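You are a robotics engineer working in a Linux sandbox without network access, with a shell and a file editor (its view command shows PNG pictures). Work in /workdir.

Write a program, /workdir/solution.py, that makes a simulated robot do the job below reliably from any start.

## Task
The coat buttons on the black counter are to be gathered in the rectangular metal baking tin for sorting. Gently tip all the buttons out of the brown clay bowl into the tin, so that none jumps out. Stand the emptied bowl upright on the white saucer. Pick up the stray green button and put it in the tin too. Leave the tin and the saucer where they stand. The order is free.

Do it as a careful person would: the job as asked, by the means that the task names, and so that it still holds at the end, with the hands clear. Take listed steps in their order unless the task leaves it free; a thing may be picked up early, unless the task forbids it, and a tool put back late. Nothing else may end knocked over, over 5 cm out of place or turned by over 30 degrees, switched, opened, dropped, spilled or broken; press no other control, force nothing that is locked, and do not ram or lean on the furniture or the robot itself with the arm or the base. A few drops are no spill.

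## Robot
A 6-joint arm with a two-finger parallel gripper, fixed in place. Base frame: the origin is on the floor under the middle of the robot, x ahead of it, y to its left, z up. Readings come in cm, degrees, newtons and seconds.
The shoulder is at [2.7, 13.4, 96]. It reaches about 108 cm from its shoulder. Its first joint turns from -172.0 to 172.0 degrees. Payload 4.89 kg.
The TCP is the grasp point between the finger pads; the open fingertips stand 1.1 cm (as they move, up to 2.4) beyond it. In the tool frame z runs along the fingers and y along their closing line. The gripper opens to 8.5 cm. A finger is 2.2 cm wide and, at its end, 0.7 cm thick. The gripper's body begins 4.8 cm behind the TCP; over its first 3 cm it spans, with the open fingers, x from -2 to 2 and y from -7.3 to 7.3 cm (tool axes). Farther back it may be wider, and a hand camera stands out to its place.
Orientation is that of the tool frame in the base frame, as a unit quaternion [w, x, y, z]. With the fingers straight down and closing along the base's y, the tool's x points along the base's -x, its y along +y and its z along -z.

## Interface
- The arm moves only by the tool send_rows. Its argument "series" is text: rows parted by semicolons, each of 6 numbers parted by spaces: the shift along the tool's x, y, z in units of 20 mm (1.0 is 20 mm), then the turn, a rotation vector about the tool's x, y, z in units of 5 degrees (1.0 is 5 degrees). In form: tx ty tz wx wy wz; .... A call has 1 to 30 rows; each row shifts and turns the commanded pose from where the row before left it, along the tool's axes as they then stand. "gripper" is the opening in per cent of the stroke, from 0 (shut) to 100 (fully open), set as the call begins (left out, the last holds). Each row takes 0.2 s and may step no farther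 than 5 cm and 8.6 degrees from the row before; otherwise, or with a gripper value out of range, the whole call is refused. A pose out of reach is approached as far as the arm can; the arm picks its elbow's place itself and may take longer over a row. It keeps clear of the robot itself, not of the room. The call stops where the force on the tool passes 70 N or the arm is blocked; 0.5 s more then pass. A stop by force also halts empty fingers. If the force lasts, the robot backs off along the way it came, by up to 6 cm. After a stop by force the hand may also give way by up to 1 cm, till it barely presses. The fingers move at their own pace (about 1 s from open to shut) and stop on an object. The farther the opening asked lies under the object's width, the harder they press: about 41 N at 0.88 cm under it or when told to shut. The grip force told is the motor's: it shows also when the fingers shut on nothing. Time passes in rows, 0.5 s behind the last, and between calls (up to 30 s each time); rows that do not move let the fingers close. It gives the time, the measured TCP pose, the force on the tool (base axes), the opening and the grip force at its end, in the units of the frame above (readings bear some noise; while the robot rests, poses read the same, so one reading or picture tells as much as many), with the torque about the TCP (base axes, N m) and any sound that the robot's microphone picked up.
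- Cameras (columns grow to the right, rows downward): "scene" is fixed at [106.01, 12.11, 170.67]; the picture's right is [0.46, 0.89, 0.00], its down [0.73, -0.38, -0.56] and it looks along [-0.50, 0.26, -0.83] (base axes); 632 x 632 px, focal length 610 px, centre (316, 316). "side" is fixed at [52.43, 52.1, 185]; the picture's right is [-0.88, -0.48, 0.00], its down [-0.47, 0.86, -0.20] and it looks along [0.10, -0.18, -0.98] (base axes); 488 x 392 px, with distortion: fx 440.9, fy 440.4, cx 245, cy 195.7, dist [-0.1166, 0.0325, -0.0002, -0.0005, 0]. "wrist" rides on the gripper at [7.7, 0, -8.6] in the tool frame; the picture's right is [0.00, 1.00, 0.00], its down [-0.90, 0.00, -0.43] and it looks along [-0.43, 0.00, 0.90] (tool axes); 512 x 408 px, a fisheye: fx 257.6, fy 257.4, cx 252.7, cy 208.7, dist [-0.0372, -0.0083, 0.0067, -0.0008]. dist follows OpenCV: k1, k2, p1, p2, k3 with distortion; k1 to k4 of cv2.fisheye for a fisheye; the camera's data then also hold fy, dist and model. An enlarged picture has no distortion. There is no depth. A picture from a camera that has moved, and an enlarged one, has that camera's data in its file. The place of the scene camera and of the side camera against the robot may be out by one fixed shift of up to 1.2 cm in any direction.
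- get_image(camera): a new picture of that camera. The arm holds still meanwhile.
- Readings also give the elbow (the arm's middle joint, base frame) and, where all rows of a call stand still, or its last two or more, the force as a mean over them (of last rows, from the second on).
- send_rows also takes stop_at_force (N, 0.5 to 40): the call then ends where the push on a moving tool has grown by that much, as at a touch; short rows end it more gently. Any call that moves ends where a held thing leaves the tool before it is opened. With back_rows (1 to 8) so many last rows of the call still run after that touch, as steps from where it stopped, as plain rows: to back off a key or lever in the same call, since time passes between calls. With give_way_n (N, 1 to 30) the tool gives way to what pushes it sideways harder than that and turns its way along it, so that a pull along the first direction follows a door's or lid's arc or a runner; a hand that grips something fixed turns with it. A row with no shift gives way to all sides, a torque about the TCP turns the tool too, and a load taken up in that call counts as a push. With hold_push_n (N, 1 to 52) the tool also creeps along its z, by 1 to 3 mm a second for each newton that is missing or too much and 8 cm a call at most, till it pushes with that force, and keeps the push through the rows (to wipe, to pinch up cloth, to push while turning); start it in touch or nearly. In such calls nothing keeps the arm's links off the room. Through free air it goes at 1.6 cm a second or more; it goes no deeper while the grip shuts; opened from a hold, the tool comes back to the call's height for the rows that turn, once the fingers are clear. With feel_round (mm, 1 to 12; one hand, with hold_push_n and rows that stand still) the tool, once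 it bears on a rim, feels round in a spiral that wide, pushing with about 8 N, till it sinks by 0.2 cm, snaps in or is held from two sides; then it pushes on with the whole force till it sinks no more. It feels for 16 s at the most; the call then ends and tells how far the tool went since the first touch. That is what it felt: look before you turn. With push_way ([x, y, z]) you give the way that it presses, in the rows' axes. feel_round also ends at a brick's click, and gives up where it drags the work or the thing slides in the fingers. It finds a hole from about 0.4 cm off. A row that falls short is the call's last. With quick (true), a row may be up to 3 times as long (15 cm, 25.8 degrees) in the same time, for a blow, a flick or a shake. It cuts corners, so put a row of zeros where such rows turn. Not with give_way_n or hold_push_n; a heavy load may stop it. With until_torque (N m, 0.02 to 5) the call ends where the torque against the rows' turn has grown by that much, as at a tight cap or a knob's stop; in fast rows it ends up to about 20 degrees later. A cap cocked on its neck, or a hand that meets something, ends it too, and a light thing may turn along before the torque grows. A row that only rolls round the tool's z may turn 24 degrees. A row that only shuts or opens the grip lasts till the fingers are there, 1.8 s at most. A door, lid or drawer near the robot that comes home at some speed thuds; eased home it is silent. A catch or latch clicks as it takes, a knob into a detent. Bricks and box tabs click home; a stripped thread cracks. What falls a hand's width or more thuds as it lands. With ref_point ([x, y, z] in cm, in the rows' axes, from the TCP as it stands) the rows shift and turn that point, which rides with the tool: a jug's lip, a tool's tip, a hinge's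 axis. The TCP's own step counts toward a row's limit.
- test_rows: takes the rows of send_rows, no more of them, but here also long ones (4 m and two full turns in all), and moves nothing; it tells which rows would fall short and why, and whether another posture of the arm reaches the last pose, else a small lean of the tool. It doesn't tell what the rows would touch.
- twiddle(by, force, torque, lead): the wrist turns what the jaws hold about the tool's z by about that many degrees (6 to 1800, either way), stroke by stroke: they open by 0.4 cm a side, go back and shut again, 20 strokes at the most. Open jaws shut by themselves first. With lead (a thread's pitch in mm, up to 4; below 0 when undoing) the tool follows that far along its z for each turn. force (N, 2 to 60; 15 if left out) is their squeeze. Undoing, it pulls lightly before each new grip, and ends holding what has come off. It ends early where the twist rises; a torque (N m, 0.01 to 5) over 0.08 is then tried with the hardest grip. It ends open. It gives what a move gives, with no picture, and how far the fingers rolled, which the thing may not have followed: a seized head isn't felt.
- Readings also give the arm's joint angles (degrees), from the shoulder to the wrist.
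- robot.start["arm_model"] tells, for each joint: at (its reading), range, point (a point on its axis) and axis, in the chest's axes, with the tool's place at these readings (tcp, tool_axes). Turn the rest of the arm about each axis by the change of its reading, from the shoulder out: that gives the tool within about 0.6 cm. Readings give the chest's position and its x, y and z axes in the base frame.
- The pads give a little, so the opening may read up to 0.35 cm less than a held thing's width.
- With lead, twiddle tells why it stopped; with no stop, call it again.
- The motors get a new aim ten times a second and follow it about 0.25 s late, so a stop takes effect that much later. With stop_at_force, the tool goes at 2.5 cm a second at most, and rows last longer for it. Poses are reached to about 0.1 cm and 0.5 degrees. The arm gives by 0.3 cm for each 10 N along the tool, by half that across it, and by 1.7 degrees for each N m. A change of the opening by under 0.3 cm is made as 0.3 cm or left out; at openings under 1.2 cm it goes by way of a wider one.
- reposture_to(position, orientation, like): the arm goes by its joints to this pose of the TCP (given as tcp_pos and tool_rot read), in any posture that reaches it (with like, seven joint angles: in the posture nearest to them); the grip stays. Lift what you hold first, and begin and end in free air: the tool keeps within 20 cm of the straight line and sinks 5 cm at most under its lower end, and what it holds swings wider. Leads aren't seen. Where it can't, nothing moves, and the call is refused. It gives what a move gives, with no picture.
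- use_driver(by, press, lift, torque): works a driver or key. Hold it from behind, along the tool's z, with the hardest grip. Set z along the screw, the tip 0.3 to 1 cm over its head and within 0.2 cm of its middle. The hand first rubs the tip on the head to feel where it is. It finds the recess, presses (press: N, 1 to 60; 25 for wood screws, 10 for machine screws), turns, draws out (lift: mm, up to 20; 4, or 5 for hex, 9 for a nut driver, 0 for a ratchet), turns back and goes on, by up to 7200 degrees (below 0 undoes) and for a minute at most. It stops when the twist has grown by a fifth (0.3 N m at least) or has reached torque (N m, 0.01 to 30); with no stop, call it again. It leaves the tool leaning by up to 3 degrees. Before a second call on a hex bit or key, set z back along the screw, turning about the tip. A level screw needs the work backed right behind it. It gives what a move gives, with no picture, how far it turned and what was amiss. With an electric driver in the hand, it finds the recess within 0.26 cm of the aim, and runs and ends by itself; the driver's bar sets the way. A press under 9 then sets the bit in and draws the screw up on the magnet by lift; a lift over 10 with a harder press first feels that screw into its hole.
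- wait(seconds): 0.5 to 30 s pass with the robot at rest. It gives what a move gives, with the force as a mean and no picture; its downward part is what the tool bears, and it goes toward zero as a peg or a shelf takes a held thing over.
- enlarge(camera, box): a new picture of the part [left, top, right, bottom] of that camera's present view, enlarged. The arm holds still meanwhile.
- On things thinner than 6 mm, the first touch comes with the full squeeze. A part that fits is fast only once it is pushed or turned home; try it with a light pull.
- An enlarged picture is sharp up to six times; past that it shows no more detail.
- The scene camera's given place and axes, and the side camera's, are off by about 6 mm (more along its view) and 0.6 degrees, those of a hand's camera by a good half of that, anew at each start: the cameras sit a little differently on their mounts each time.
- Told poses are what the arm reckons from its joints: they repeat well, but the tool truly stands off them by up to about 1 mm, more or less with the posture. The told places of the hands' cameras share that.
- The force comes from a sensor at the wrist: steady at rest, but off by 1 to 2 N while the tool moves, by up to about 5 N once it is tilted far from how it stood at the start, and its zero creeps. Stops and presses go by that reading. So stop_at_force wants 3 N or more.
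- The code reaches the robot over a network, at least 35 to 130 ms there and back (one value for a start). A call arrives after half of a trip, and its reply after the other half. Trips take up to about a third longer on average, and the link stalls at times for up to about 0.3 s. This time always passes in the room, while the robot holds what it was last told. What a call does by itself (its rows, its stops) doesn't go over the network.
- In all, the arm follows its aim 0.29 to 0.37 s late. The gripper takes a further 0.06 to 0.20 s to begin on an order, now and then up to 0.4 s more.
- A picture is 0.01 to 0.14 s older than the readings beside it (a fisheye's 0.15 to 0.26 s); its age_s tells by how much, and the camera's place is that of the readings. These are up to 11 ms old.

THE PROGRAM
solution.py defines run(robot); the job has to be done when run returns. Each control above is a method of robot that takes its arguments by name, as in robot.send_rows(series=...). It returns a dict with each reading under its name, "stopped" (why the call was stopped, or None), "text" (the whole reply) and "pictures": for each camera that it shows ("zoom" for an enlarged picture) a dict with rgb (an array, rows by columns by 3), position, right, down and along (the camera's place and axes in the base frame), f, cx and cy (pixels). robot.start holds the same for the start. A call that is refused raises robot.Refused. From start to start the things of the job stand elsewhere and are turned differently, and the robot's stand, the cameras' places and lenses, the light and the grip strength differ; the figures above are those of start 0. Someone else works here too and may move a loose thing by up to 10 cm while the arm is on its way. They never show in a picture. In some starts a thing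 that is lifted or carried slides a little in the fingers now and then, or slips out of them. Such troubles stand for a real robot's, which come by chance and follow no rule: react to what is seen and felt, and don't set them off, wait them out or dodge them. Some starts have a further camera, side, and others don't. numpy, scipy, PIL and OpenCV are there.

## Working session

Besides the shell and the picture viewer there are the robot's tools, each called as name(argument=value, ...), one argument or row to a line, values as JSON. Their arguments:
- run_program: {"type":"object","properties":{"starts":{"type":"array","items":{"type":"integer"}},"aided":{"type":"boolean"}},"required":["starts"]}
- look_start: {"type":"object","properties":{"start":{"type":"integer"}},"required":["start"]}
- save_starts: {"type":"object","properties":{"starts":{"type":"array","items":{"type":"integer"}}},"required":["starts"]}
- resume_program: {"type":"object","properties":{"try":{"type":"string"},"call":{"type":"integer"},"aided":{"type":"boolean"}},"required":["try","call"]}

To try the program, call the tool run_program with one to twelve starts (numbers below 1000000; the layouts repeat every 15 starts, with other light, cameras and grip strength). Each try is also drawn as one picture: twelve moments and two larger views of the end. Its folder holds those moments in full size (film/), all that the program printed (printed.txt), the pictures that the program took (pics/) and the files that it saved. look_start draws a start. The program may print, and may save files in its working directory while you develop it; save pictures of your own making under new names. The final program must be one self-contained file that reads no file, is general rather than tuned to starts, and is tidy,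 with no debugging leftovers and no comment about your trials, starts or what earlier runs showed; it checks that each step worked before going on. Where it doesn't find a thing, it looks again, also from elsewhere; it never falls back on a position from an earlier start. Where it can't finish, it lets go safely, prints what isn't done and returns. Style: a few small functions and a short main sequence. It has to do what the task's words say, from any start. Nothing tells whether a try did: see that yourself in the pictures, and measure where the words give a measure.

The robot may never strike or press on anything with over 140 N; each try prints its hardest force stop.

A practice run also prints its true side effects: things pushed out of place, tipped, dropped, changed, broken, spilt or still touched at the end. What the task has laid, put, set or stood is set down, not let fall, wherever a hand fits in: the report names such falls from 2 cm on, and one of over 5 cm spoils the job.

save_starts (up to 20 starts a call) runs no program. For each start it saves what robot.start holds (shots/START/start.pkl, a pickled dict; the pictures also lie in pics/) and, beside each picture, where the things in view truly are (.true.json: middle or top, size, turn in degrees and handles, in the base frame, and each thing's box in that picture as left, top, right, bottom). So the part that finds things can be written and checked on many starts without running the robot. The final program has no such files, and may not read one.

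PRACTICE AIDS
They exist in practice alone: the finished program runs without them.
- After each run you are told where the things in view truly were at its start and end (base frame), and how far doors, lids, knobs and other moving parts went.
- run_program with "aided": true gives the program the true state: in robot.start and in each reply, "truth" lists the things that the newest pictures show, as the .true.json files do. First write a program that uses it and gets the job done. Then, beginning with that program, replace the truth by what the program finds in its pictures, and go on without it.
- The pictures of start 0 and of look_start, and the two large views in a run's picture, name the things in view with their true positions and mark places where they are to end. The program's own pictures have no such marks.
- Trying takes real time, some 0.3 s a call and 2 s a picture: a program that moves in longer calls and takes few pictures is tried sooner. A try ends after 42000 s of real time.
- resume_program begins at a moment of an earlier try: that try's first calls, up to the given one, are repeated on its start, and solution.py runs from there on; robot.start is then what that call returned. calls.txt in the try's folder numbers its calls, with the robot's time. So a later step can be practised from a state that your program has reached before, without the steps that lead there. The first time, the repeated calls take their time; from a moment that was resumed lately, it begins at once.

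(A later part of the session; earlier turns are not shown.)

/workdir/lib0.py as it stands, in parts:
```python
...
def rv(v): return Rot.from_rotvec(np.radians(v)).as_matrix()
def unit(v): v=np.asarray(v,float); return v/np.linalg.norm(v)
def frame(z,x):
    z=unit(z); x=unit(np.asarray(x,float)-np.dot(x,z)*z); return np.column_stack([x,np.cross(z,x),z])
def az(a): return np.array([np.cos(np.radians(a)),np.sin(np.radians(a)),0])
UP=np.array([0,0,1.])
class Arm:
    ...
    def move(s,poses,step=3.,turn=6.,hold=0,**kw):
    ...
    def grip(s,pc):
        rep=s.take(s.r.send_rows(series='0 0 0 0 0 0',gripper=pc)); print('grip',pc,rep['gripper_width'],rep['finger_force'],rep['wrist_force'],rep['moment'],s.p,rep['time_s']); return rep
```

View /tmp/m.png

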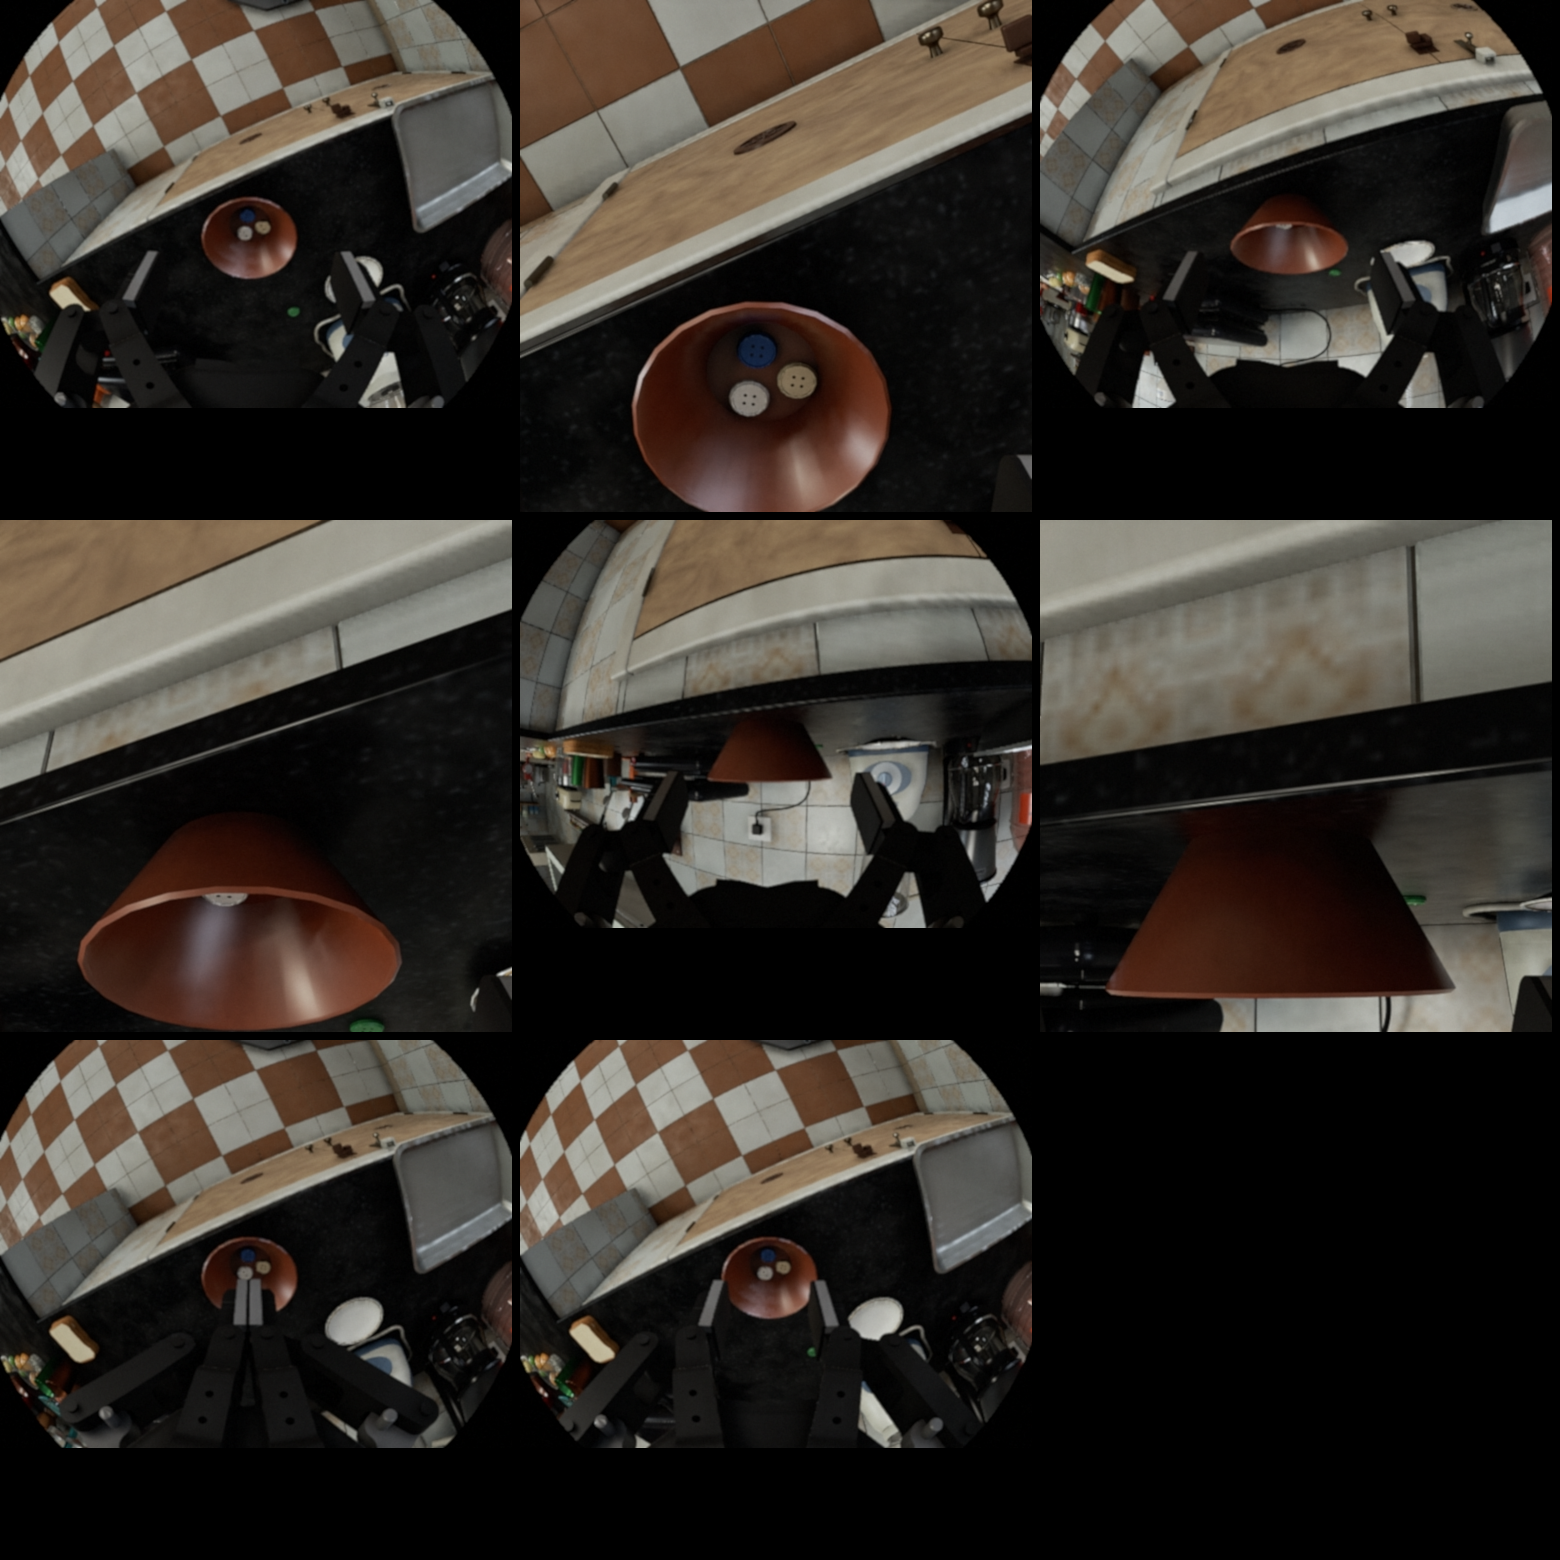

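```bash
cd /workdir; cat > /tmp/body.py <<'E'
def rz(a): return rv([0,0,a])
def heading(p): return np.degrees(np.arctan2(p[1],p[0]-6))
def overreach(p,R):
    w=np.asarray(p)-24.2*R[:,2]-np.array([6,0,96.])
    h=np.hypot(w[0],w[1]); a=np.degrees(np.arctan2(w[1],w[0])-np.arcsin(13.4/h))
    n=az(a+90); l=unit(np.cross(n,R[:,2]))*-1
    return np.linalg.norm(w-13.4*n-10*l)
def down(p,yaw,lean=0):
    return rv(-lean*az(heading(p)+80))@frame(-UP,-az(yaw))
def run(robot):
    a=Arm(robot)
    T={}
    for t in robot.start['truth']: T.setdefault(t['name'],[]).append(t)
    Z=80.5
    b=np.array(T['clay bowl'][0]['centre']);b[2]=Z
    tin=np.array(T['baking tin'][0]['centre']);tin[2]=Z
    sa=np.array(T['saucer'][0]['centre']);sa[2]=Z
    g=np.array(min(T['coat button'],key=lambda t:t['centre'][2])['centre']);g[2]=Z
    out=[]
    def shot(c='wrist'):
        r=robot.get_image(camera=c); out.append(r)
        for t in r['truth']:
            if t['name']in('clay bowl','coat button'): print('    ',t['name'],t['centre'],t['tilt'],t['yaw'],t['foot_top_z'])
    yaw=heading(g)-8
    for lean in range(0,45,2):
        R=down(g,yaw,lean)
        if overreach(g+8*UP,R)<79.5: break
    print('lean',lean,overreach(g+8*UP,R))
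    tip=lambda w: 2.4-5.7+np.sqrt(5.715**2-(w/2-.49)**2)
    def at(h,w): return g+h*UP-R@np.array([-0.8*(lean>3),0,tip(w)])
    a.move([(at(8,4.5),R)],gripper=52); shot()
    a.move([(at(1,4.5),R)]); shot()
    a.move([(at(-1,4.5),R)],step=0.1,stop_at_force=4)
    print(a.last['text'])
    print('tip z',(a.p+R@np.array([-1.1*(lean>3),0,tip(4.5)]))[2])
    a.move([(a.p+0.3*UP,R)],hold=2)
    a.grip(0); shot()
    a.move([(a.p+8*UP,R)]); shot()
    spot=tin+az(heading(tin)+90)*0
    S=down(spot,heading(spot)-8,lean)
    a.move([(spot+11*UP,S),(spot+4*UP,S)])
    a.move([(spot+1*UP,S)],step=0.1,stop_at_force=4)
    a.move([(a.p+0.15*UP,S)])
    a.grip(45); shot()
    a.move([(a.p+12*UP,S)]); shot()
    # bowl
    W=np.radians(29)
    zt=np.array([np.sin(W),0,-np.cos(W)])
    GR=frame(zt,[0,-1,0]); GP=np.array([-5.9,0,5.4])+0.3*zt
    def hand(c,B): return c+B@GP,B@GR
    B=rz(heading(b)-8)
    p,R=hand(b,B)
    a.move([(p+14*UP,R)],gripper=40); shot()
    a.move([(p-5*R[:,2],R)]); shot()
    a.move([(p,R)],step=0.5,stop_at_force=8)
    a.grip(0); shot()
    a.move([hand(b+6*UP,B)],step=1,hold=2); shot()
    h=heading(tin)
    def pour(tilt,lift,yaw):
        B=rz(yaw)@rv([0,tilt,0]); lip=np.array([6.1,0,5.4])
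        low=min((B@lip)[2],(B@np.array([3.2,0,0]))[2])
        c=tin-B@lip; c[2]=Z+lift-low
        return hand(c,B)
    y=h-120
    a.move([pour(25,6,y+40)],step=2,turn=5);shot()
    a.move([pour(40,4,y+10),pour(55,2,y)],step=1,turn=4);shot()
    for t in (70,80,90,100,110):
        a.move([pour(t,1.8,y)],step=1,turn=2,hold=2);shot()
    shot('scene')
    a.move([pour(110,6,y),pour(80,6,y),pour(55,6,y),pour(25,6,y+40)],step=2,turn=5);shot()
    B=rz(heading(sa)-8)
    a.move([hand(sa+6*UP,B)],step=2,turn=5);shot()
    a.move([hand(sa+2*UP,B)],step=1);shot()
    a.move([hand(sa-1*UP,B)],step=.15,stop_at_force=4);shot()
    a.grip(35)
    a.move([(a.p-6*a.R[:,2],a.R),(a.p-6*a.R[:,2]+10*UP,a.R)],step=1.5);shot()
    pickle.dump(out,open('out.pkl','wb'))
E
cat lib0.py /tmp/body.py > solution.py; cp /tmp/body.py body1.py
```

```text
(no output)
```

run_program(
  starts=[0],
  aided=true,
)

```text
start 0: the program ran to its end; ended at 78 s after 52 calls; force stops 0; side effects: none; picture: runs/003_start0/film.png
truly, at the start (base frame, cm): clay bowl middle [80.8, 23.1, 83.2], turned -169.0 degrees; baking tin middle [54.4, 51.6, 82.5], turned -45.0 degrees; coat button middle [82.4, 22.9, 81.1], turned -168.0 degrees; coat button middle [79.5, 22.3, 81.1], turned -168.0 degrees; coat button middle [80.4, 25.0, 81.1], turned -168.0 degrees; saucer middle [85.4, 44.5, 81.2], turned -132.0 degrees; coat button middle [96.1, 37.4, 80.7], turned -74.0 degrees
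truly, at the end (base frame, cm): clay bowl middle [85.4, 44.6, 83.7], turned -154.0 degrees; baking tin middle [54.4, 51.6, 82.5], turned -45.0 degrees; coat button middle [56.8, 47.1, 81.1], turned 115.0 degrees; coat button middle [58.0, 41.7, 81.1], turned -68.0 degrees; coat button middle [59.3, 39.6, 81.1], turned -72.0 degrees; saucer middle [85.4, 44.6, 81.2], turned -132.0 degrees; coat button middle [96.1, 37.5, 80.7], turned -75.0 degrees; blender dial middle [92.0, 49.8, 87.2], turned to 0.0 degrees (shut 0.0, open 100.0); blender rotor middle [97.9, 57.6, 98.7], turned to 0.0 degrees (shut 0.0, open 360.0); blender jug middle [95.6, 59.5, 107.9], turned 141.0 degrees; blender middle [97.9, 57.6, 89.3], turned -37.0 degrees; coffee maker switch middle [76.8, 64.6, 82.1], turned to -12.0 degrees (shut -12.0, open 12.0); coffee carafe middle [81.4, 68.8, 90.4], turned -99.0 degrees; blender lid middle [98.0, 57.5, 120.3], turned -36.0 degrees; blender cord middle [98.2, 58.1, 81.3]; coffee maker lid middle [83.9, 73.9, 111.3], turned to -0.0 degrees (shut 0.0, open 93.0)
truly, parts that move: blender dial turns from 0 (shut) to 100 (open) degrees: 0 at the start, 0 to 0 on the way, 0 at the end; blender rotor turns from 0 (shut) to 360 (open) degrees: 0 at the start, 0 to 0 on the way, 0 at the end; coffee maker switch turns from -12 (shut) to 12 (open) degrees: -12 at the start, -12 to -12 on the way, -12 at the end; corner cupboard door bolt slides from 0 (shut) to 30 (open) mm: 0 at the start, 0 to 0 on the way, 0 at the end; corner cupboard latch turns from 0 (shut) to 90 (open) degrees: -0 at the start, -0 to -0 on the way, -0 at the end; coffee maker lid turns from 0 (shut) to 93 (open) degrees: -0 at the start, -0 to -0 on the way, -0 at the end; rice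 cooker key slides from 0 (shut) to 12 (open) mm: -0 at the start, -0 to -0 on the way, -0 at the end
37.5, 80.7] 0 -75.0 [80.5, 80.9]
move [45.31 57.54 94.94] -> [45.23 57.51 94.88] err deg 0.32 None [0.3, 0.0, -2.2] [0.06, 0.11, -0.01] 0.69 [45.9, 30.4, 0.0, 80.1, 111.4, 93.6, -11.0] 63.9 []
     clay bowl [48.7, 55.3, 90.3] 25 152.0 [85.2, 95.4]
     coat button [56.8, 47.1, 81.1] 180 115.0 [80.9, 81.3]
     coat button [58.0, 41.7, 81.1] 0 -68.0 [80.9, 81.3]
     coat button [59.3, 39.6, 81.1] 0 -72.0 [80.9, 81.3]
     coat button [96.1, 37.5, 80.7] 0 -75.0 [80.5, 80.9]
move [80.04 42.41 91.64] -> [80.13 42.41 91.95] err deg 0.22 None [0.1, -1.5, -3.8] [0.17, -0.02, 0.08] 0.69 [20.7, 43.6, 0.0, 74.6, 147.1, 89.9, -90.5] 68.7 []
     clay bowl [85.4, 44.6, 89.6] 2 -155.0 [86.7, 92.6]
     coat button [56.8, 47.1, 81.1] 180 115.0 [80.9, 81.3]
     coat button [58.0, 41.7, 81.1] 0 -68.0 [80.9, 81.3]
     coat button [59.3, 39.6, 81.1] 0 -72.0 [80.9, 81.3]
     coat button [96.1, 37.5, 80.7] 0 -75.0 [80.5, 80.9]
move [80.04 42.41 87.64] -> [80.   42.52 87.56] err deg 0.25 None [-0.1, -1.7, -2.9] [0.21, 0.01, 0.12] 0.69 [20.8, 46.6, 0.0, 76.5, 152.3, 89.9, -90.4] 70.4 []
     clay bowl [85.3, 44.8, 85.3] 2 -155.0 [82.3, 88.2]
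     coat button [56.8, 47.1, 81.1] 180 115.0 [80.9, 81.3]
     coat button [58.0, 41.7, 81.1] 0 -68.0 [80.9, 81.3]
     coat button [59.3, 39.6, 81.1] 0 -72.0 [80.9, 81.3]
     coat button [96.1, 37.5, 80.7] 0 -75.0 [80.5, 80.9]
move [80.04 42.41 84.64] -> [80.05 42.35 85.98] err deg 0.53 stopped in row 14: the force on the tool changed by as much as was asked; the commanded pose now lies on the row's line, as far along as the tool got [0.1, -1.9, -0.6] [0.24, -0.16, 0.14] 0.69 [20.7, 47.7, 0.0, 77.1, 154.4, 89.9, -90.6] 73.9 []
     clay bowl [85.4, 44.6, 83.8] 2 -155.0 [80.8, 86.8]
     coat button [56.8, 47.1, 81.1] 180 115.0 [80.9, 81.3]
     coat button [58.0, 41.7, 81.1] 0 -68.0 [80.9, 81.3]
     coat button [59.3, 39.6, 81.1] 0 -72.0 [80.9, 81.3]
     coat button [96.1, 37.5, 80.7] 0 -75.0 [80.5, 80.9]
grip 35 3.04 0.0 [-0.2, -1.9, -0.9] [0.25, -0.09, 0.13] [80.05 42.35 85.98] 75.3
move [ 77.29  41.29 101.2 ] -> [ 77.44  41.31 101.19] err deg 0.34 None [-0.2, -1.6, -1.7] [0.24, -0.14, 0.09] 3.04 [20.6, 34.5, 0.0, 75.7, 139.4, 89.8, -90.6] 78.2 []
     clay bowl [85.4, 44.6, 83.7] 3 -154.0 [80.7, 86.8]
     coat button [56.8, 47.1, 81.1] 180 115.0 [80.9, 81.3]
     coat button [58.0, 41.7, 81.1] 0 -68.0 [80.9, 81.3]
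     coat button [59.3, 39.6, 81.1] 0 -72.0 [80.9, 81.3]
     coat button [96.1, 37.5, 80.7] 0 -75.0 [80.5, 80.9]
```

```bash
cd /workdir; cat runs/003_start0/printed.txt | cut -c1-260 | head -150
cat > mont.py <<'E'
import sys,glob,cv2,numpy as np
def mont(files,out,cols=4,w=480,h=384):
    ims=[]
    for f in files:
        x=cv2.imread(f); s=min(w/x.shape[1],h/x.shape[0]); x=cv2.resize(x,None,fx=s,fy=s,interpolation=cv2.INTER_AREA)
        im=np.zeros((h,w,3),np.uint8); im[:x.shape[0],:x.shape[1]]=x[:h,:w]; cv2.putText(im,f.split('/')[-1][:-4],(3,16),0,.55,(0,255,255),2); ims.append(im)
    while len(ims)%cols: ims.append(ims[0]*0)
    cv2.imwrite(out,np.vstack([np.hstack(ims[i:i+cols]) for i in range(0,len(ims),cols)]))
if __name__=='__main__': mont(sys.argv[1:],'/tmp/m.png')
E
python3 mont.py $(ls runs/003_start0/pics/*.png | tail -n +4)
```

```text
lean 22 79.1442275041096
move [94.6  37.04 90.18] -> [94.59 37.02 90.21] err deg 0.20 None [0.1, -1.5, -0.8] [0.21, -0.04, 0.07] 4.39 [14.9, 63.7, 0.0, 35.0, 120.5, 91.0, 0.4] 5.1 []
     clay bowl [80.8, 23.1, 83.2] 0 -169.0 [80.5, 85.9]
     coat button [82.4, 22.9, 81.1] 0 -168.0 [80.9, 81.3]
     coat button [79.5, 22.3, 81.1] 0 -168.0 [80.9, 81.3]
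     coat button [80.4, 25.0, 81.1] 0 -168.0 [80.9, 81.3]
     coat button [96.1, 37.4, 80.7] 0 -74.0 [80.5, 80.9]
move [94.6  37.04 83.18] -> [94.62 37.11 83.16] err deg 0.10 None [-0.2, -1.7, -0.9] [0.23, -0.08, 0.08] 4.39 [14.9, 67.1, 0.0, 38.7, 127.8, 90.8, 0.1] 6.7 []
     clay bowl [80.8, 23.1, 83.2] 0 -169.0 [80.5, 85.9]
     coat button [82.4, 22.9, 81.1] 0 -168.0 [80.9, 81.3]
     coat button [79.5, 22.3, 81.1] 0 -168.0 [80.9, 81.3]
     coat button [80.4, 25.0, 81.1] 0 -168.0 [80.9, 81.3]
     coat button [96.1, 37.4, 80.7] 0 -74.0 [80.5, 80.9]
move [94.6  37.04 81.18] -> [94.63 37.08 82.95] err deg 0.27 stopped in row 7: the force on the tool changed by as much as was asked; the commanded pose now lies on the row's line, as far along as the tool got [0.2, -1.2, 0.0] [0.21, -0.03, 0.08] 4.39 [14.9, 6
time_s: 8.8
tcp_pos: [94.63, 37.08, 82.95]
tool_rot: [0.19, -0.126, 0.973, 0.019]
wrist_force: [0.2, -1.2, 0.0]
moment: [0.21, -0.03, 0.08]
gripper_width: 4.39
finger_force: 0.2
joint angles: [14.9, 67.2, 0.0, 38.9, 128.1, 90.7, 0.0]
elbow: [43.7, 10.72, 112.51]
joints allow a turn about the tool's z of: [170.0, -170.0]
chest position: [-0.02, 0.02, 96.01]
chest axes: [[1.0, 0.0, 0.0], [0.0, 1.0, 0.0], [0.0, 0.0, 1.0]]
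stopped in row 7: the force on the tool changed by as much as was asked; the commanded pose now lies on the row's line, as far along as the tool got
tip z 81.3801978735675
move [94.63 37.08 83.25] -> [94.62 37.1  83.2 ] err deg 0.27 None [-0.1, -1.6, -0.8] [0.22, -0.06, 0.07] 4.39 [14.9, 67.0, 0.0, 38.7, 127.8, 90.9, 0.5] 10.1 []
grip 0 0.0 32.5 [-0.4, -1.7, -0.1] [0.21, -0.11, 0.07] [94.62 37.09 83.22] 11.8
     clay bowl [80.8, 23.1, 83.2] 0 -169.0 [80.5, 85.9]
     coat button [82.4, 22.9, 81.1] 0 -168.0 [80.9, 81.3]
     coat button [79.5, 22.3, 81.1] 0 -168.0 [80.9, 81.3]
     coat button [80.4, 25.0, 81.1] 0 -168.0 [80.9, 81.3]
     coat button [96.1, 37.5, 80.7] 0 -75.0 [80.5, 80.9]
move [94.62 37.09 91.22] -> [94.63 37.11 91.23] err deg 0.25 None [-0.7, -1.7, -1.4] [0.23, -0.17, 0.06] 0.0 [14.9, 63.4, 0.0, 34.2, 119.6, 90.7, 0.0] 13.2 []
     clay bowl [80.8, 23.1, 83.2] 0 -169.0 [80.5, 85.9]
     coat button [82.4, 22.9, 81.1] 0 -168.0 [80.9, 81.3]
     coat button [79.5, 22.3, 81.1] 0 -168.0 [80.9, 81.3]
     coat button [80.4, 25.0, 81.1] 0 -168.0 [80.9, 81.3]
     coat button [96.1, 37.5, 80.7] 0 -75.0 [80.5, 80.9]
move [54.4 51.6 84.5] -> [54.41 51.62 84.5 ] err deg 0.07 None [-0.7, -1.8, -0.4] [0.26, -0.1, 0.06] 0.0 [35.8, 34.0, 0.0, 101.7, 157.7, 89.6, -3.0] 17.5 []
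move [54.4 51.6 81.5] -> [54.38 51.62 83.48] err deg 0.15 stopped in row 15: the force on the tool changed by as much as was asked; the commanded pose now lies on the row's line, as far along as the tool got [-0.5, -1.8, -0.9] [0.27, -0.14, 0.06] 0.0 [35.8, 35
move [54.38 51.62 83.63] -> [54.37 51.61 83.58] err deg 0.15 None [-0.7, -1.7, -0.9] [0.26, -0.13, 0.05] 0.0 [35.8, 34.9, 0.0, 102.0, 158.8, 89.6, -3.1] 22.1 []
grip 45 3.8 0.1 [-0.2, -1.5, -1.1] [0.24, -0.07, 0.06] [54.37 51.62 83.58] 23.6
     clay bowl [80.8, 23.1, 83.2] 0 -169.0 [80.5, 85.9]
     coat button [82.4, 22.9, 81.1] 0 -168.0 [80.9, 81.3]
     coat button [79.5, 22.3, 81.1] 0 -168.0 [80.9, 81.3]
     coat button [80.4, 25.0, 81.1] 0 -168.0 [80.9, 81.3]
     coat button [96.1, 37.5, 80.7] 0 -75.0 [80.5, 80.9]
move [54.37 51.62 95.58] -> [54.43 51.55 95.63] err deg 0.14 None [-0.2, -1.4, -1.5] [0.23, -0.1, 0.03] 3.8 [35.7, 24.5, 0.0, 96.8, 143.1, 89.6, -3.2] 25.1 []
     clay bowl [80.8, 23.1, 83.2] 0 -169.0 [80.5, 85.9]
     coat button [82.4, 22.9, 81.1] 0 -168.0 [80.9, 81.3]
     coat button [79.5, 22.3, 81.1] 0 -168.0 [80.9, 81.3]
     coat button [80.4, 25.0, 81.1] 0 -168.0 [80.9, 81.3]
     coat button [96.1, 37.5, 80.7] 0 -75.0 [80.5, 80.9]
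move [75.12 22.18 99.64] -> [75.3  22.22 99.46] err deg 0.39 None [-0.7, -1.4, -1.5] [0.16, -0.2, 0.08] 3.4 [6.6, 23.3, 0.0, 96.1, 148.4, 88.5, -92.1] 28.5 []
     clay bowl [80.8, 23.1, 83.2] 0 -169.0 [80.5, 85.9]
     coat button [82.4, 22.9, 81.1] 0 -168.0 [80.9, 81.3]
     coat button [79.5, 22.3, 81.1] 0 -168.0 [80.9, 81.3]
     coat button [80.4, 25.0, 81.1] 0 -168.0 [80.9, 81.3]
     coat button [96.1, 37.5, 80.7] 0 -75.0 [80.5, 80.9]
move [72.73 21.8  90.01] -> [72.65 21.78 90.  ] err deg 0.30 None [0.3, -1.3, -0.8] [0.16, -0.01, 0.11] 3.4 [6.7, 28.1, 0.0, 105.8, 163.0, 89.0, -92.4] 30.1 []
     clay bowl [80.8, 23.1, 83.2] 0 -169.0 [80.5, 85.9]
     coat button [82.4, 22.9, 81.1] 0 -168.0 [80.9, 81.3]
     coat button [79.5, 22.3, 81.1] 0 -168.0 [80.9, 81.3]
     coat button [80.4, 25.0, 81.1] 0 -168.0 [80.9, 81.3]
     coat button [96.1, 37.5, 80.7] 0 -75.0 [80.5, 80.9]
move [75.12 22.18 85.64] -> [75.21 22.22 85.61] err deg 0.42 None [-0.1, -1.9, -0.8] [0.24, -0.07, 0.14] 3.4 [6.6, 35.0, 0.0, 102.4, 166.2, 88.4, -92.2] 33.1 []
grip 0 0.69 40.7 [0.0, -2.5, -0.7] [0.28, -0.04, 0.12] [75.21 22.2  85.6 ] 34.6
     clay bowl [80.9, 23.3, 83.3] 1 -167.0 [80.4, 86.1]
     coat button [82.5, 23.2, 81.2] 1 -166.0 [81.0, 81.4]
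     coat button [79.6, 22.4, 81.2] 1 -166.0 [80.9, 81.4]
     coat button [80.5, 25.1, 81.1] 1 -167.0 [80.9, 81.4]
     coat button [96.1, 37.5, 80.7] 0 -75.0 [80.5, 80.9]
move [75.12 22.18 91.64] -> [75.08 22.19 91.65] err deg 0.44 None [-0.4, -1.9, -2.9] [0.23, -0.02, 0.11] 0.69 [6.9, 29.1, 0.0, 100.8, 158.9, 89.3, -91.8] 37.1 []
     clay bowl [80.8, 23.2, 89.3] 2 -167.0 [86.4, 92.3]
     coat button [82.4, 23.0, 87.3] 2 -167.0 [87.0, 87.5]
     coat button [79.5, 22.3, 87.2] 2 -167.0 [87.0, 87.5]
     coat button [80.4, 25.0, 87.2] 2 -167.0 [86.9, 87.4]
     coat button [96.1, 37.5, 80.7] 0 -75.0 [80.5, 80.9]
move [45.31 57.54 94.94] -> [45.15 57.44 94.77] err deg 0.34 None [-0.5, -0.5, -2.5] [0.12, -0.01, 0.0] 0.69 [46.0, 30.4, 0.0, 80.4, 111.6, 94.0, -11.1] 42.7 []
     clay bowl [48.7, 55.3, 90.2] 25 152.0 [85.1, 95.3]
     coat button [49.2, 54.4, 87.5] 25 153.0 [86.8, 88.2]
     coat button [47.4, 55.2, 88.4] 25 152.0 [87.8, 89.0]
     coat button [49.6, 56.7, 87.9] 25 145.0 [87.2, 88.6]
     coat button [96.1, 37.5, 80.7] 0 -75.0 [80.5, 80.9]
move [52.37 58.31 92.78] -> [52.42 58.37 92.8 ] err deg 0.06 None [-1.4, -1.5, -2.8] [0.25, -0.14, -0.12] 0.69 [33.1, 33.1, 0.0, 84.8, 125.7, 65.1, 17.8] 46.3 []
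     clay bowl [52.8, 57.1, 86.8] 55 114.0 [79.9, 93.6]
     coat button [52.2, 57.6, 83.9] 55 116.0 [82.9, 85.0]
     coat button [51.6, 58.6, 85.7] 55 115.0 [84.6, 86.8]
     coat button [54.0, 58.6, 84.6] 55 107.0 [83.5, 85.6]
     coat button [96.1, 37.5, 80.7] 0 -75.0 [80.5, 80.9]
move [53.15 55.72 93.35] -> [53.12 55.68 93.39] err deg 0.24 None [-1.3, -1.4, -3.8] [0.3, -0.07, -0.18] 0.69 [26.3, 31.3, 0.0, 92.9, 132.0, 49.6, 12.4] 49.1 []
     clay bowl [53.0, 56.0, 87.2] 70 118.0 [80.1, 94.3]
     coat button [52.2, 57.1, 84.6] 70 120.0 [83.5, 85.8]
     coat button [51.7, 57.7, 86.6] 70 120.0 [85.5, 87.8]
     coat button [54.0, 58.0, 85.3] 70 107.0 [84.2, 86.4]
     coat button [96.1, 37.5, 80.7] 0 -75.0 [80.5, 80.9]
move [53.73 53.82 93.93] -> [53.77 53.87 93.92] err deg 0.39 None [-1.5, -1.9, -4.1] [0.37, -0.05, -0.24] 0.69 [22.0, 31.1, 0.0, 97.0, 134.6, 39.7, 8.3] 51.5 []
     clay bowl [53.4, 55.2, 87.9] 79 128.0 [80.9, 94.8]
     coat button [52.5, 56.7, 85.5] 79 131.0 [84.3, 86.7]
     coat button [50.9, 56.4, 87.0] 79 -163.0 [85.7, 88.2]
     coat button [54.4, 57.5, 86.3] 79 118.0 [85.2, 87.5]
     coat button [96.1, 37.5, 80.7] 0 -75.0 [80.5, 80.9]
move [54.32 51.85 94.15] -> [54.27 51.83 94.13] err deg 0.19 None [-1.2, -2.6, -4.1] [0.37, 0.01, -0.26] 0.69 [17.8, 32.1, 0.0, 100.5, 134.4, 28.9, 2.0] 53.8 []
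     clay bowl [53.6, 54.2, 88.4] 90 -168.0 [81.8, 95.1]
     coat button [52.6, 56.0, 86.4] 90 -167.0 [85.2, 87.6]
     coat button [51.1, 55.5, 87.9] 90 -162.0 [86.6, 89.1]
     coat button [54.5, 56.7, 87.2] 90 -174.0 [86.1, 88.4]
     coat button [96.1, 37.5, 80.7] 0 -75.0 [80.5, 80.9]
move [54.92 49.88 94.02] -> [54.98 49.88 94.03] err deg 0.35 None [-1.3, -3.4, -3.7] [0.29, 0.01, -0.31] 0.69 [14.2, 33.8, 0.0, 101.9, 127.2, 19.0, -8.9] 56.0 []
     clay bowl [54.0, 53.1, 88.8] 100 -96.0 [81.8, 95.8]
     coat button [55.6, 47.0, 82.0] 115 -98.0 [80.6, 83.4]
     coat button [57.4, 40.9, 81.7] 5 -69.0 [81.3, 82.0]
     coat button [59.6, 39.9, 82.7] 88 105.0 [81.4, 84.1]
     coat button [96.1, 37.5, 80.7] 0 -75.0 [80.5, 80.9]
move [55.5  47.96 93.53] -> [55.52 47.93 93.57] err deg 0.14 None [-0.9, -3.7, -3.0] [0.13, 0.03, -0.29] 0.69 [11.4, 35.1, 0.0, 101.2, 106.4, 10.4, -30.4] 58.2 []
     clay bowl [54.3, 52.0, 89.0] 109 -86.0 [81.8, 96.2]
     coat button [56.8, 47.1, 81.1] 180 115.0 [80.9, 81.3]
     coat button [58.0, 41.7, 81.1] 0 -68.0 [80.9, 81.3]
     coat button [59.3, 39.6, 81.1] 0 -72.0 [80.9, 81.3]
     coat button [96.1, 37.5, 80.7] 0 -75.0 [80.5, 80.9]
     clay bowl [54.3, 52.0, 89.0] 109 -86.0 [81.8, 96.2]
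     coat button [56.8, 47.1, 81.1] 180 115.0 [80.9, 81.3]
     coat button [58.0, 41.7, 81.1] 0 -68.0 [80.9, 81.3]
     coat button [59.3, 39.6, 81.1] 0 -72.0 [80.9, 81.3]
     coat button [96.1, 37.5, 80.7] 0 -75.0 [80.5, 80.9]
move [45.31 57.54 94.94] -> [45.23 57.51 94.88] err deg 0.32 None [0.3, 0.0, -2.2] [0.06, 0.11, -0.01] 0.69 [45.9, 30.4, 0.0, 80.1, 111.4, 93.6, -11.0] 63.9 []
     clay bowl [48.7, 55.3, 90.3] 25 152.0 [85.2, 95.4]
     coat button [56.8, 47.1, 81.1] 180 115.0 [80.9, 81.3]
     coat button [58.0, 41.7, 81.1] 0 -68.0 [80.9, 81.3]
     coat button [59.3, 39.6, 81.1] 0 -72.0 [80.9, 81.3]
     coat button [96.1, 37.5, 80.7] 0 -75.0 [80.5, 80.9]
move [80.04 42.41 91.64] -> [80.13 42.41 91.95] err deg 0.22 None [0.1, -1.5, -3.8] [0.17, -0.02, 0.08] 0.69 [20.7, 43.6, 0.0, 74.6, 147.1, 89.9, -90.5] 68.7 []
     clay bowl [85.4, 44.6, 89.6] 2 -155.0 [86.7, 92.6]
     coat button [56.8, 47.1, 81.1] 180 115.0 [80.9, 81.3]
     coat button [58.0, 41.7, 81.1] 0 -68.0 [80.9, 81.3]
     coat button [59.3, 39.6, 81.1] 0 -72.0 [80.9, 81.3]
     coat button [96.1, 37.5, 80.7] 0 -75.0 [80.5, 80.9]
move [80.04 42.41 87.64] -> [80.   42.52 87.56] err deg 0.25 None [-0.1, -1.7, -2.9] [0.21, 0.01, 0.12] 0.69 [20.8, 46.6, 0.0, 76.5, 152.3, 89.9, -90.4] 70.4 []
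     clay bowl [85.3, 44.8, 85.3] 2 -155.0 [82.3, 88.2]
     coat button [56.8, 47.1, 81.1] 180 115.0 [80.9, 81.3]
     coat button [58.0, 41.7, 81.1] 0 -68.0 [80.9, 81.3]
     coat button [59.3, 39.6, 81.1] 0 -72.0 [80.9, 81.3]
     coat button [96.1, 37.5, 80.7] 0 -75.0 [80.5, 80.9]
move [80.04 42.41 84.64] -> [80.05 42.35 85.98] err deg 0.53 stopped in row 14: the force on the tool changed by as much as was asked; the commanded pose now lies on the row's line, as far along as the tool got [0.1, -1.9, -0.6] [0.24, -0.16, 0.14] 0.69 [20.7,
     clay bowl [85.4, 44.6, 83.8] 2 -155.0 [80.8, 86.8]
     coat button [56.8, 47.1, 81.1] 180 115.0 [80.9, 81.3]
     coat button [58.0, 41.7, 81.1] 0 -68.0 [80.9, 81.3]
```

View /tmp/m.png

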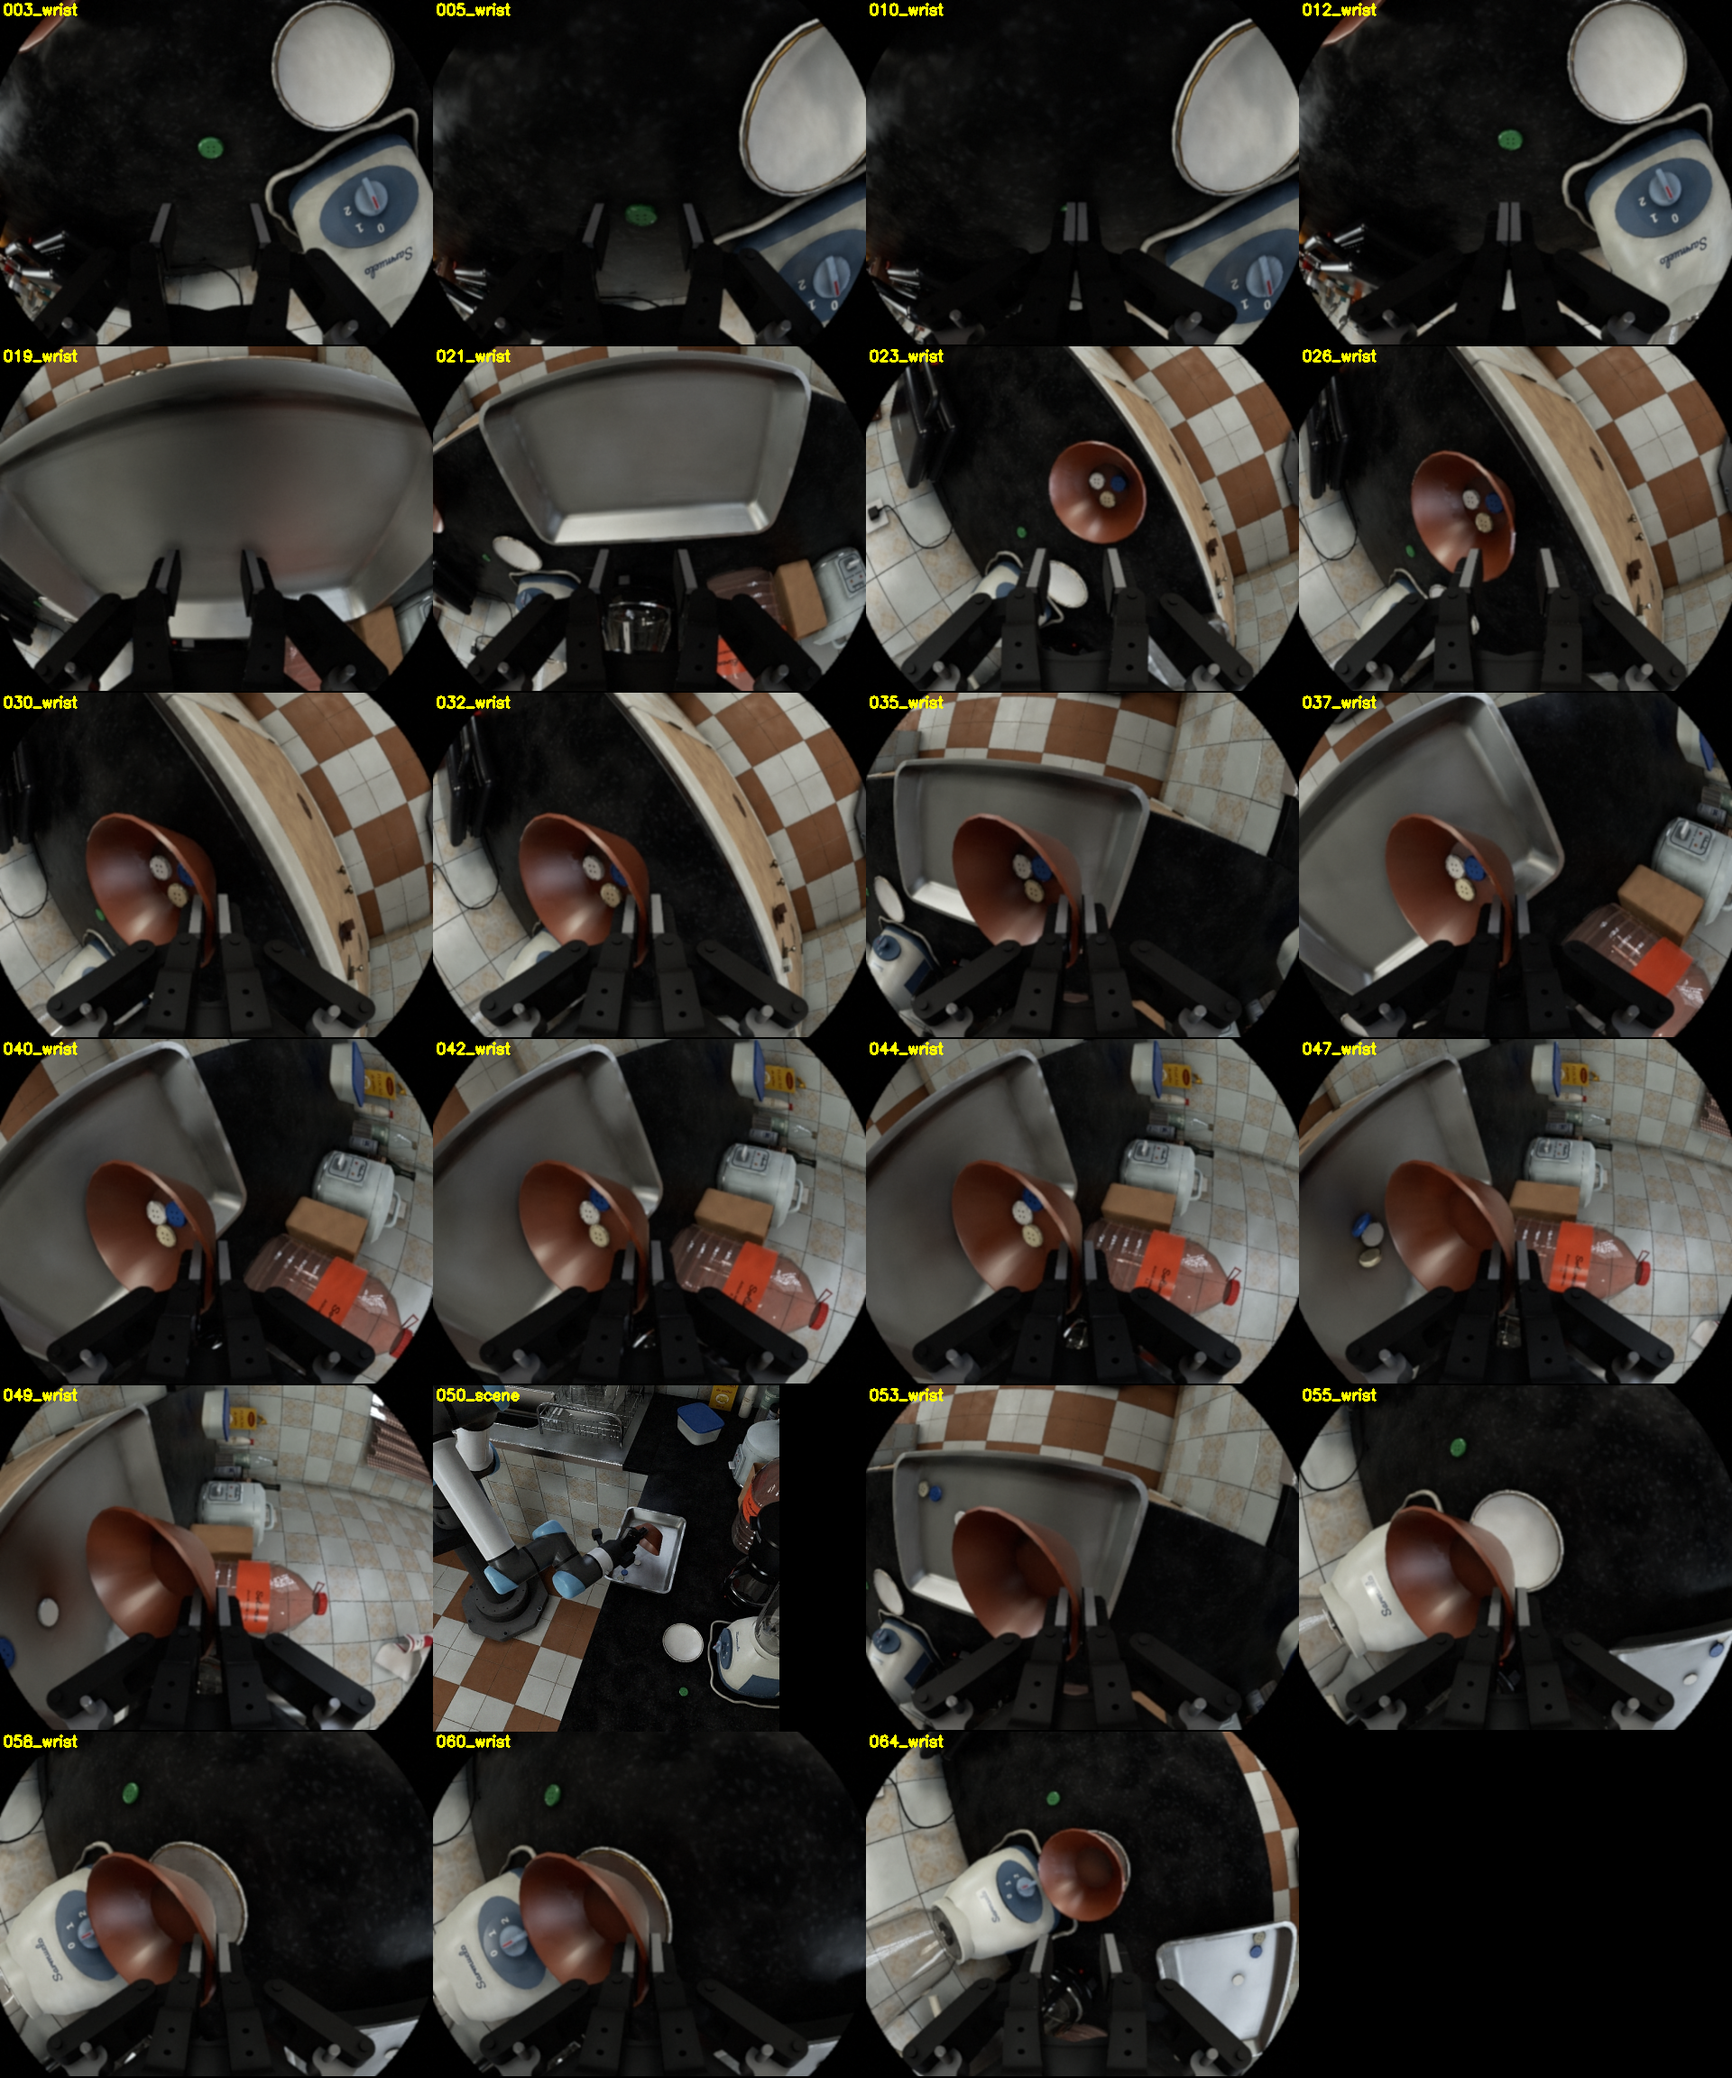

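View /workdir/runs/003_start0/film.png

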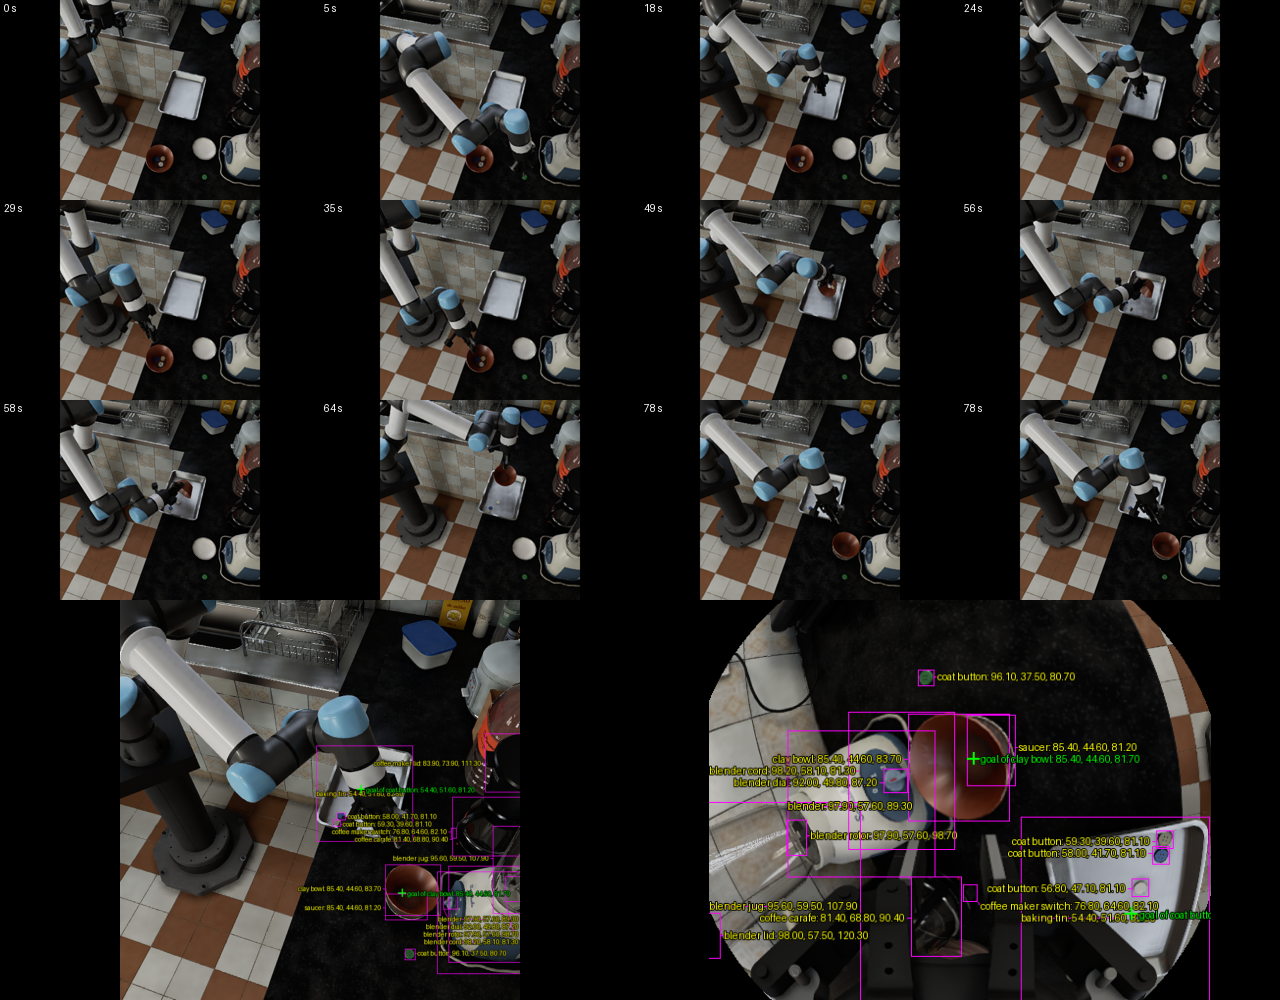

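```bash
cd /workdir; python3 - <<'E'
s=open('body1.py').read()
s=s.replace("-0.8*(lean>3)","0.8*(lean>3)").replace("-1.1*(lean>3)","1.1*(lean>3)").replace("overreach(g+8*UP,R)<79.5","overreach(g+8*UP,R)<80.5")
s=s.replace("""        for t in r['truth']:
            if t['name']in('clay bowl','coat button'): print('    ',t['name'],t['centre'],t['tilt'],t['yaw'],t['foot_top_z'])
""","")
s=s.replace("y=h-120","y=-45+.55*(h-57)").replace("y+40","y+20").replace("y+10","y")
s=s.replace("for t in (70,80,90,100,110):\n        a.move([pour(t,1.8,y)],step=1,turn=2,hold=2);shot()","for t in (85,105):\n        a.move([pour(t,1.4,y)],step=1,turn=1.5,hold=2);shot()").replace("pour(110,6,y)","pour(105,6,y)")
s=s.replace("c=tin-B@lip;","c=tin-2*az(yaw)-B@lip;").replace("    shot('scene')\n","")
s=s.replace("spot=tin+az(heading(tin)+90)*0","spot=tin+az(45)*5")
s=s.replace("def run(robot):\n    a=Arm(robot)","def run(robot):\n    robot=Log(robot)\n    a=Arm(robot)").replace("pickle.dump(out,open('out.pkl','wb'))","pickle.dump(robot.log,open('log.pkl','wb'))")
s=s.replace("    a.move([(at(8,4.5),R)],gripper=52); shot()","""    m=(tin+sa+b)/3; h=heading(m)
    a.move([(m-10*az(h)+UP*34,down(m,h,12))]); shot()
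    a.move([(at(10,4.5),R)],gripper=52); shot()""")
s=s.replace("    a.move([(at(1,4.5),R)]); shot()","    a.move([(at(3,4.5),R)]); shot()\n    a.move([(at(1,4.5),R)])")
s=s.replace("a.move([(a.p+0.3*UP,R)],hold=2)","a.move([(a.p+0.25*UP,R)])").replace("    print(a.last['text'])\n","")
s='''
class Log:
    def __init__(s,r): s.r=r; s.start=r.start; s.Refused=r.Refused; s.log=[('start',{},r.start)]
    def __getattr__(s,n):
        def f(**k):
            rep=getattr(s.r,n)(**k); s.log.append((n,k,rep)); return rep
        return f
'''+s
open('body2.py','w').write(s)
E
cat lib0.py body2.py > solution.py
```

```text
(no output)
```

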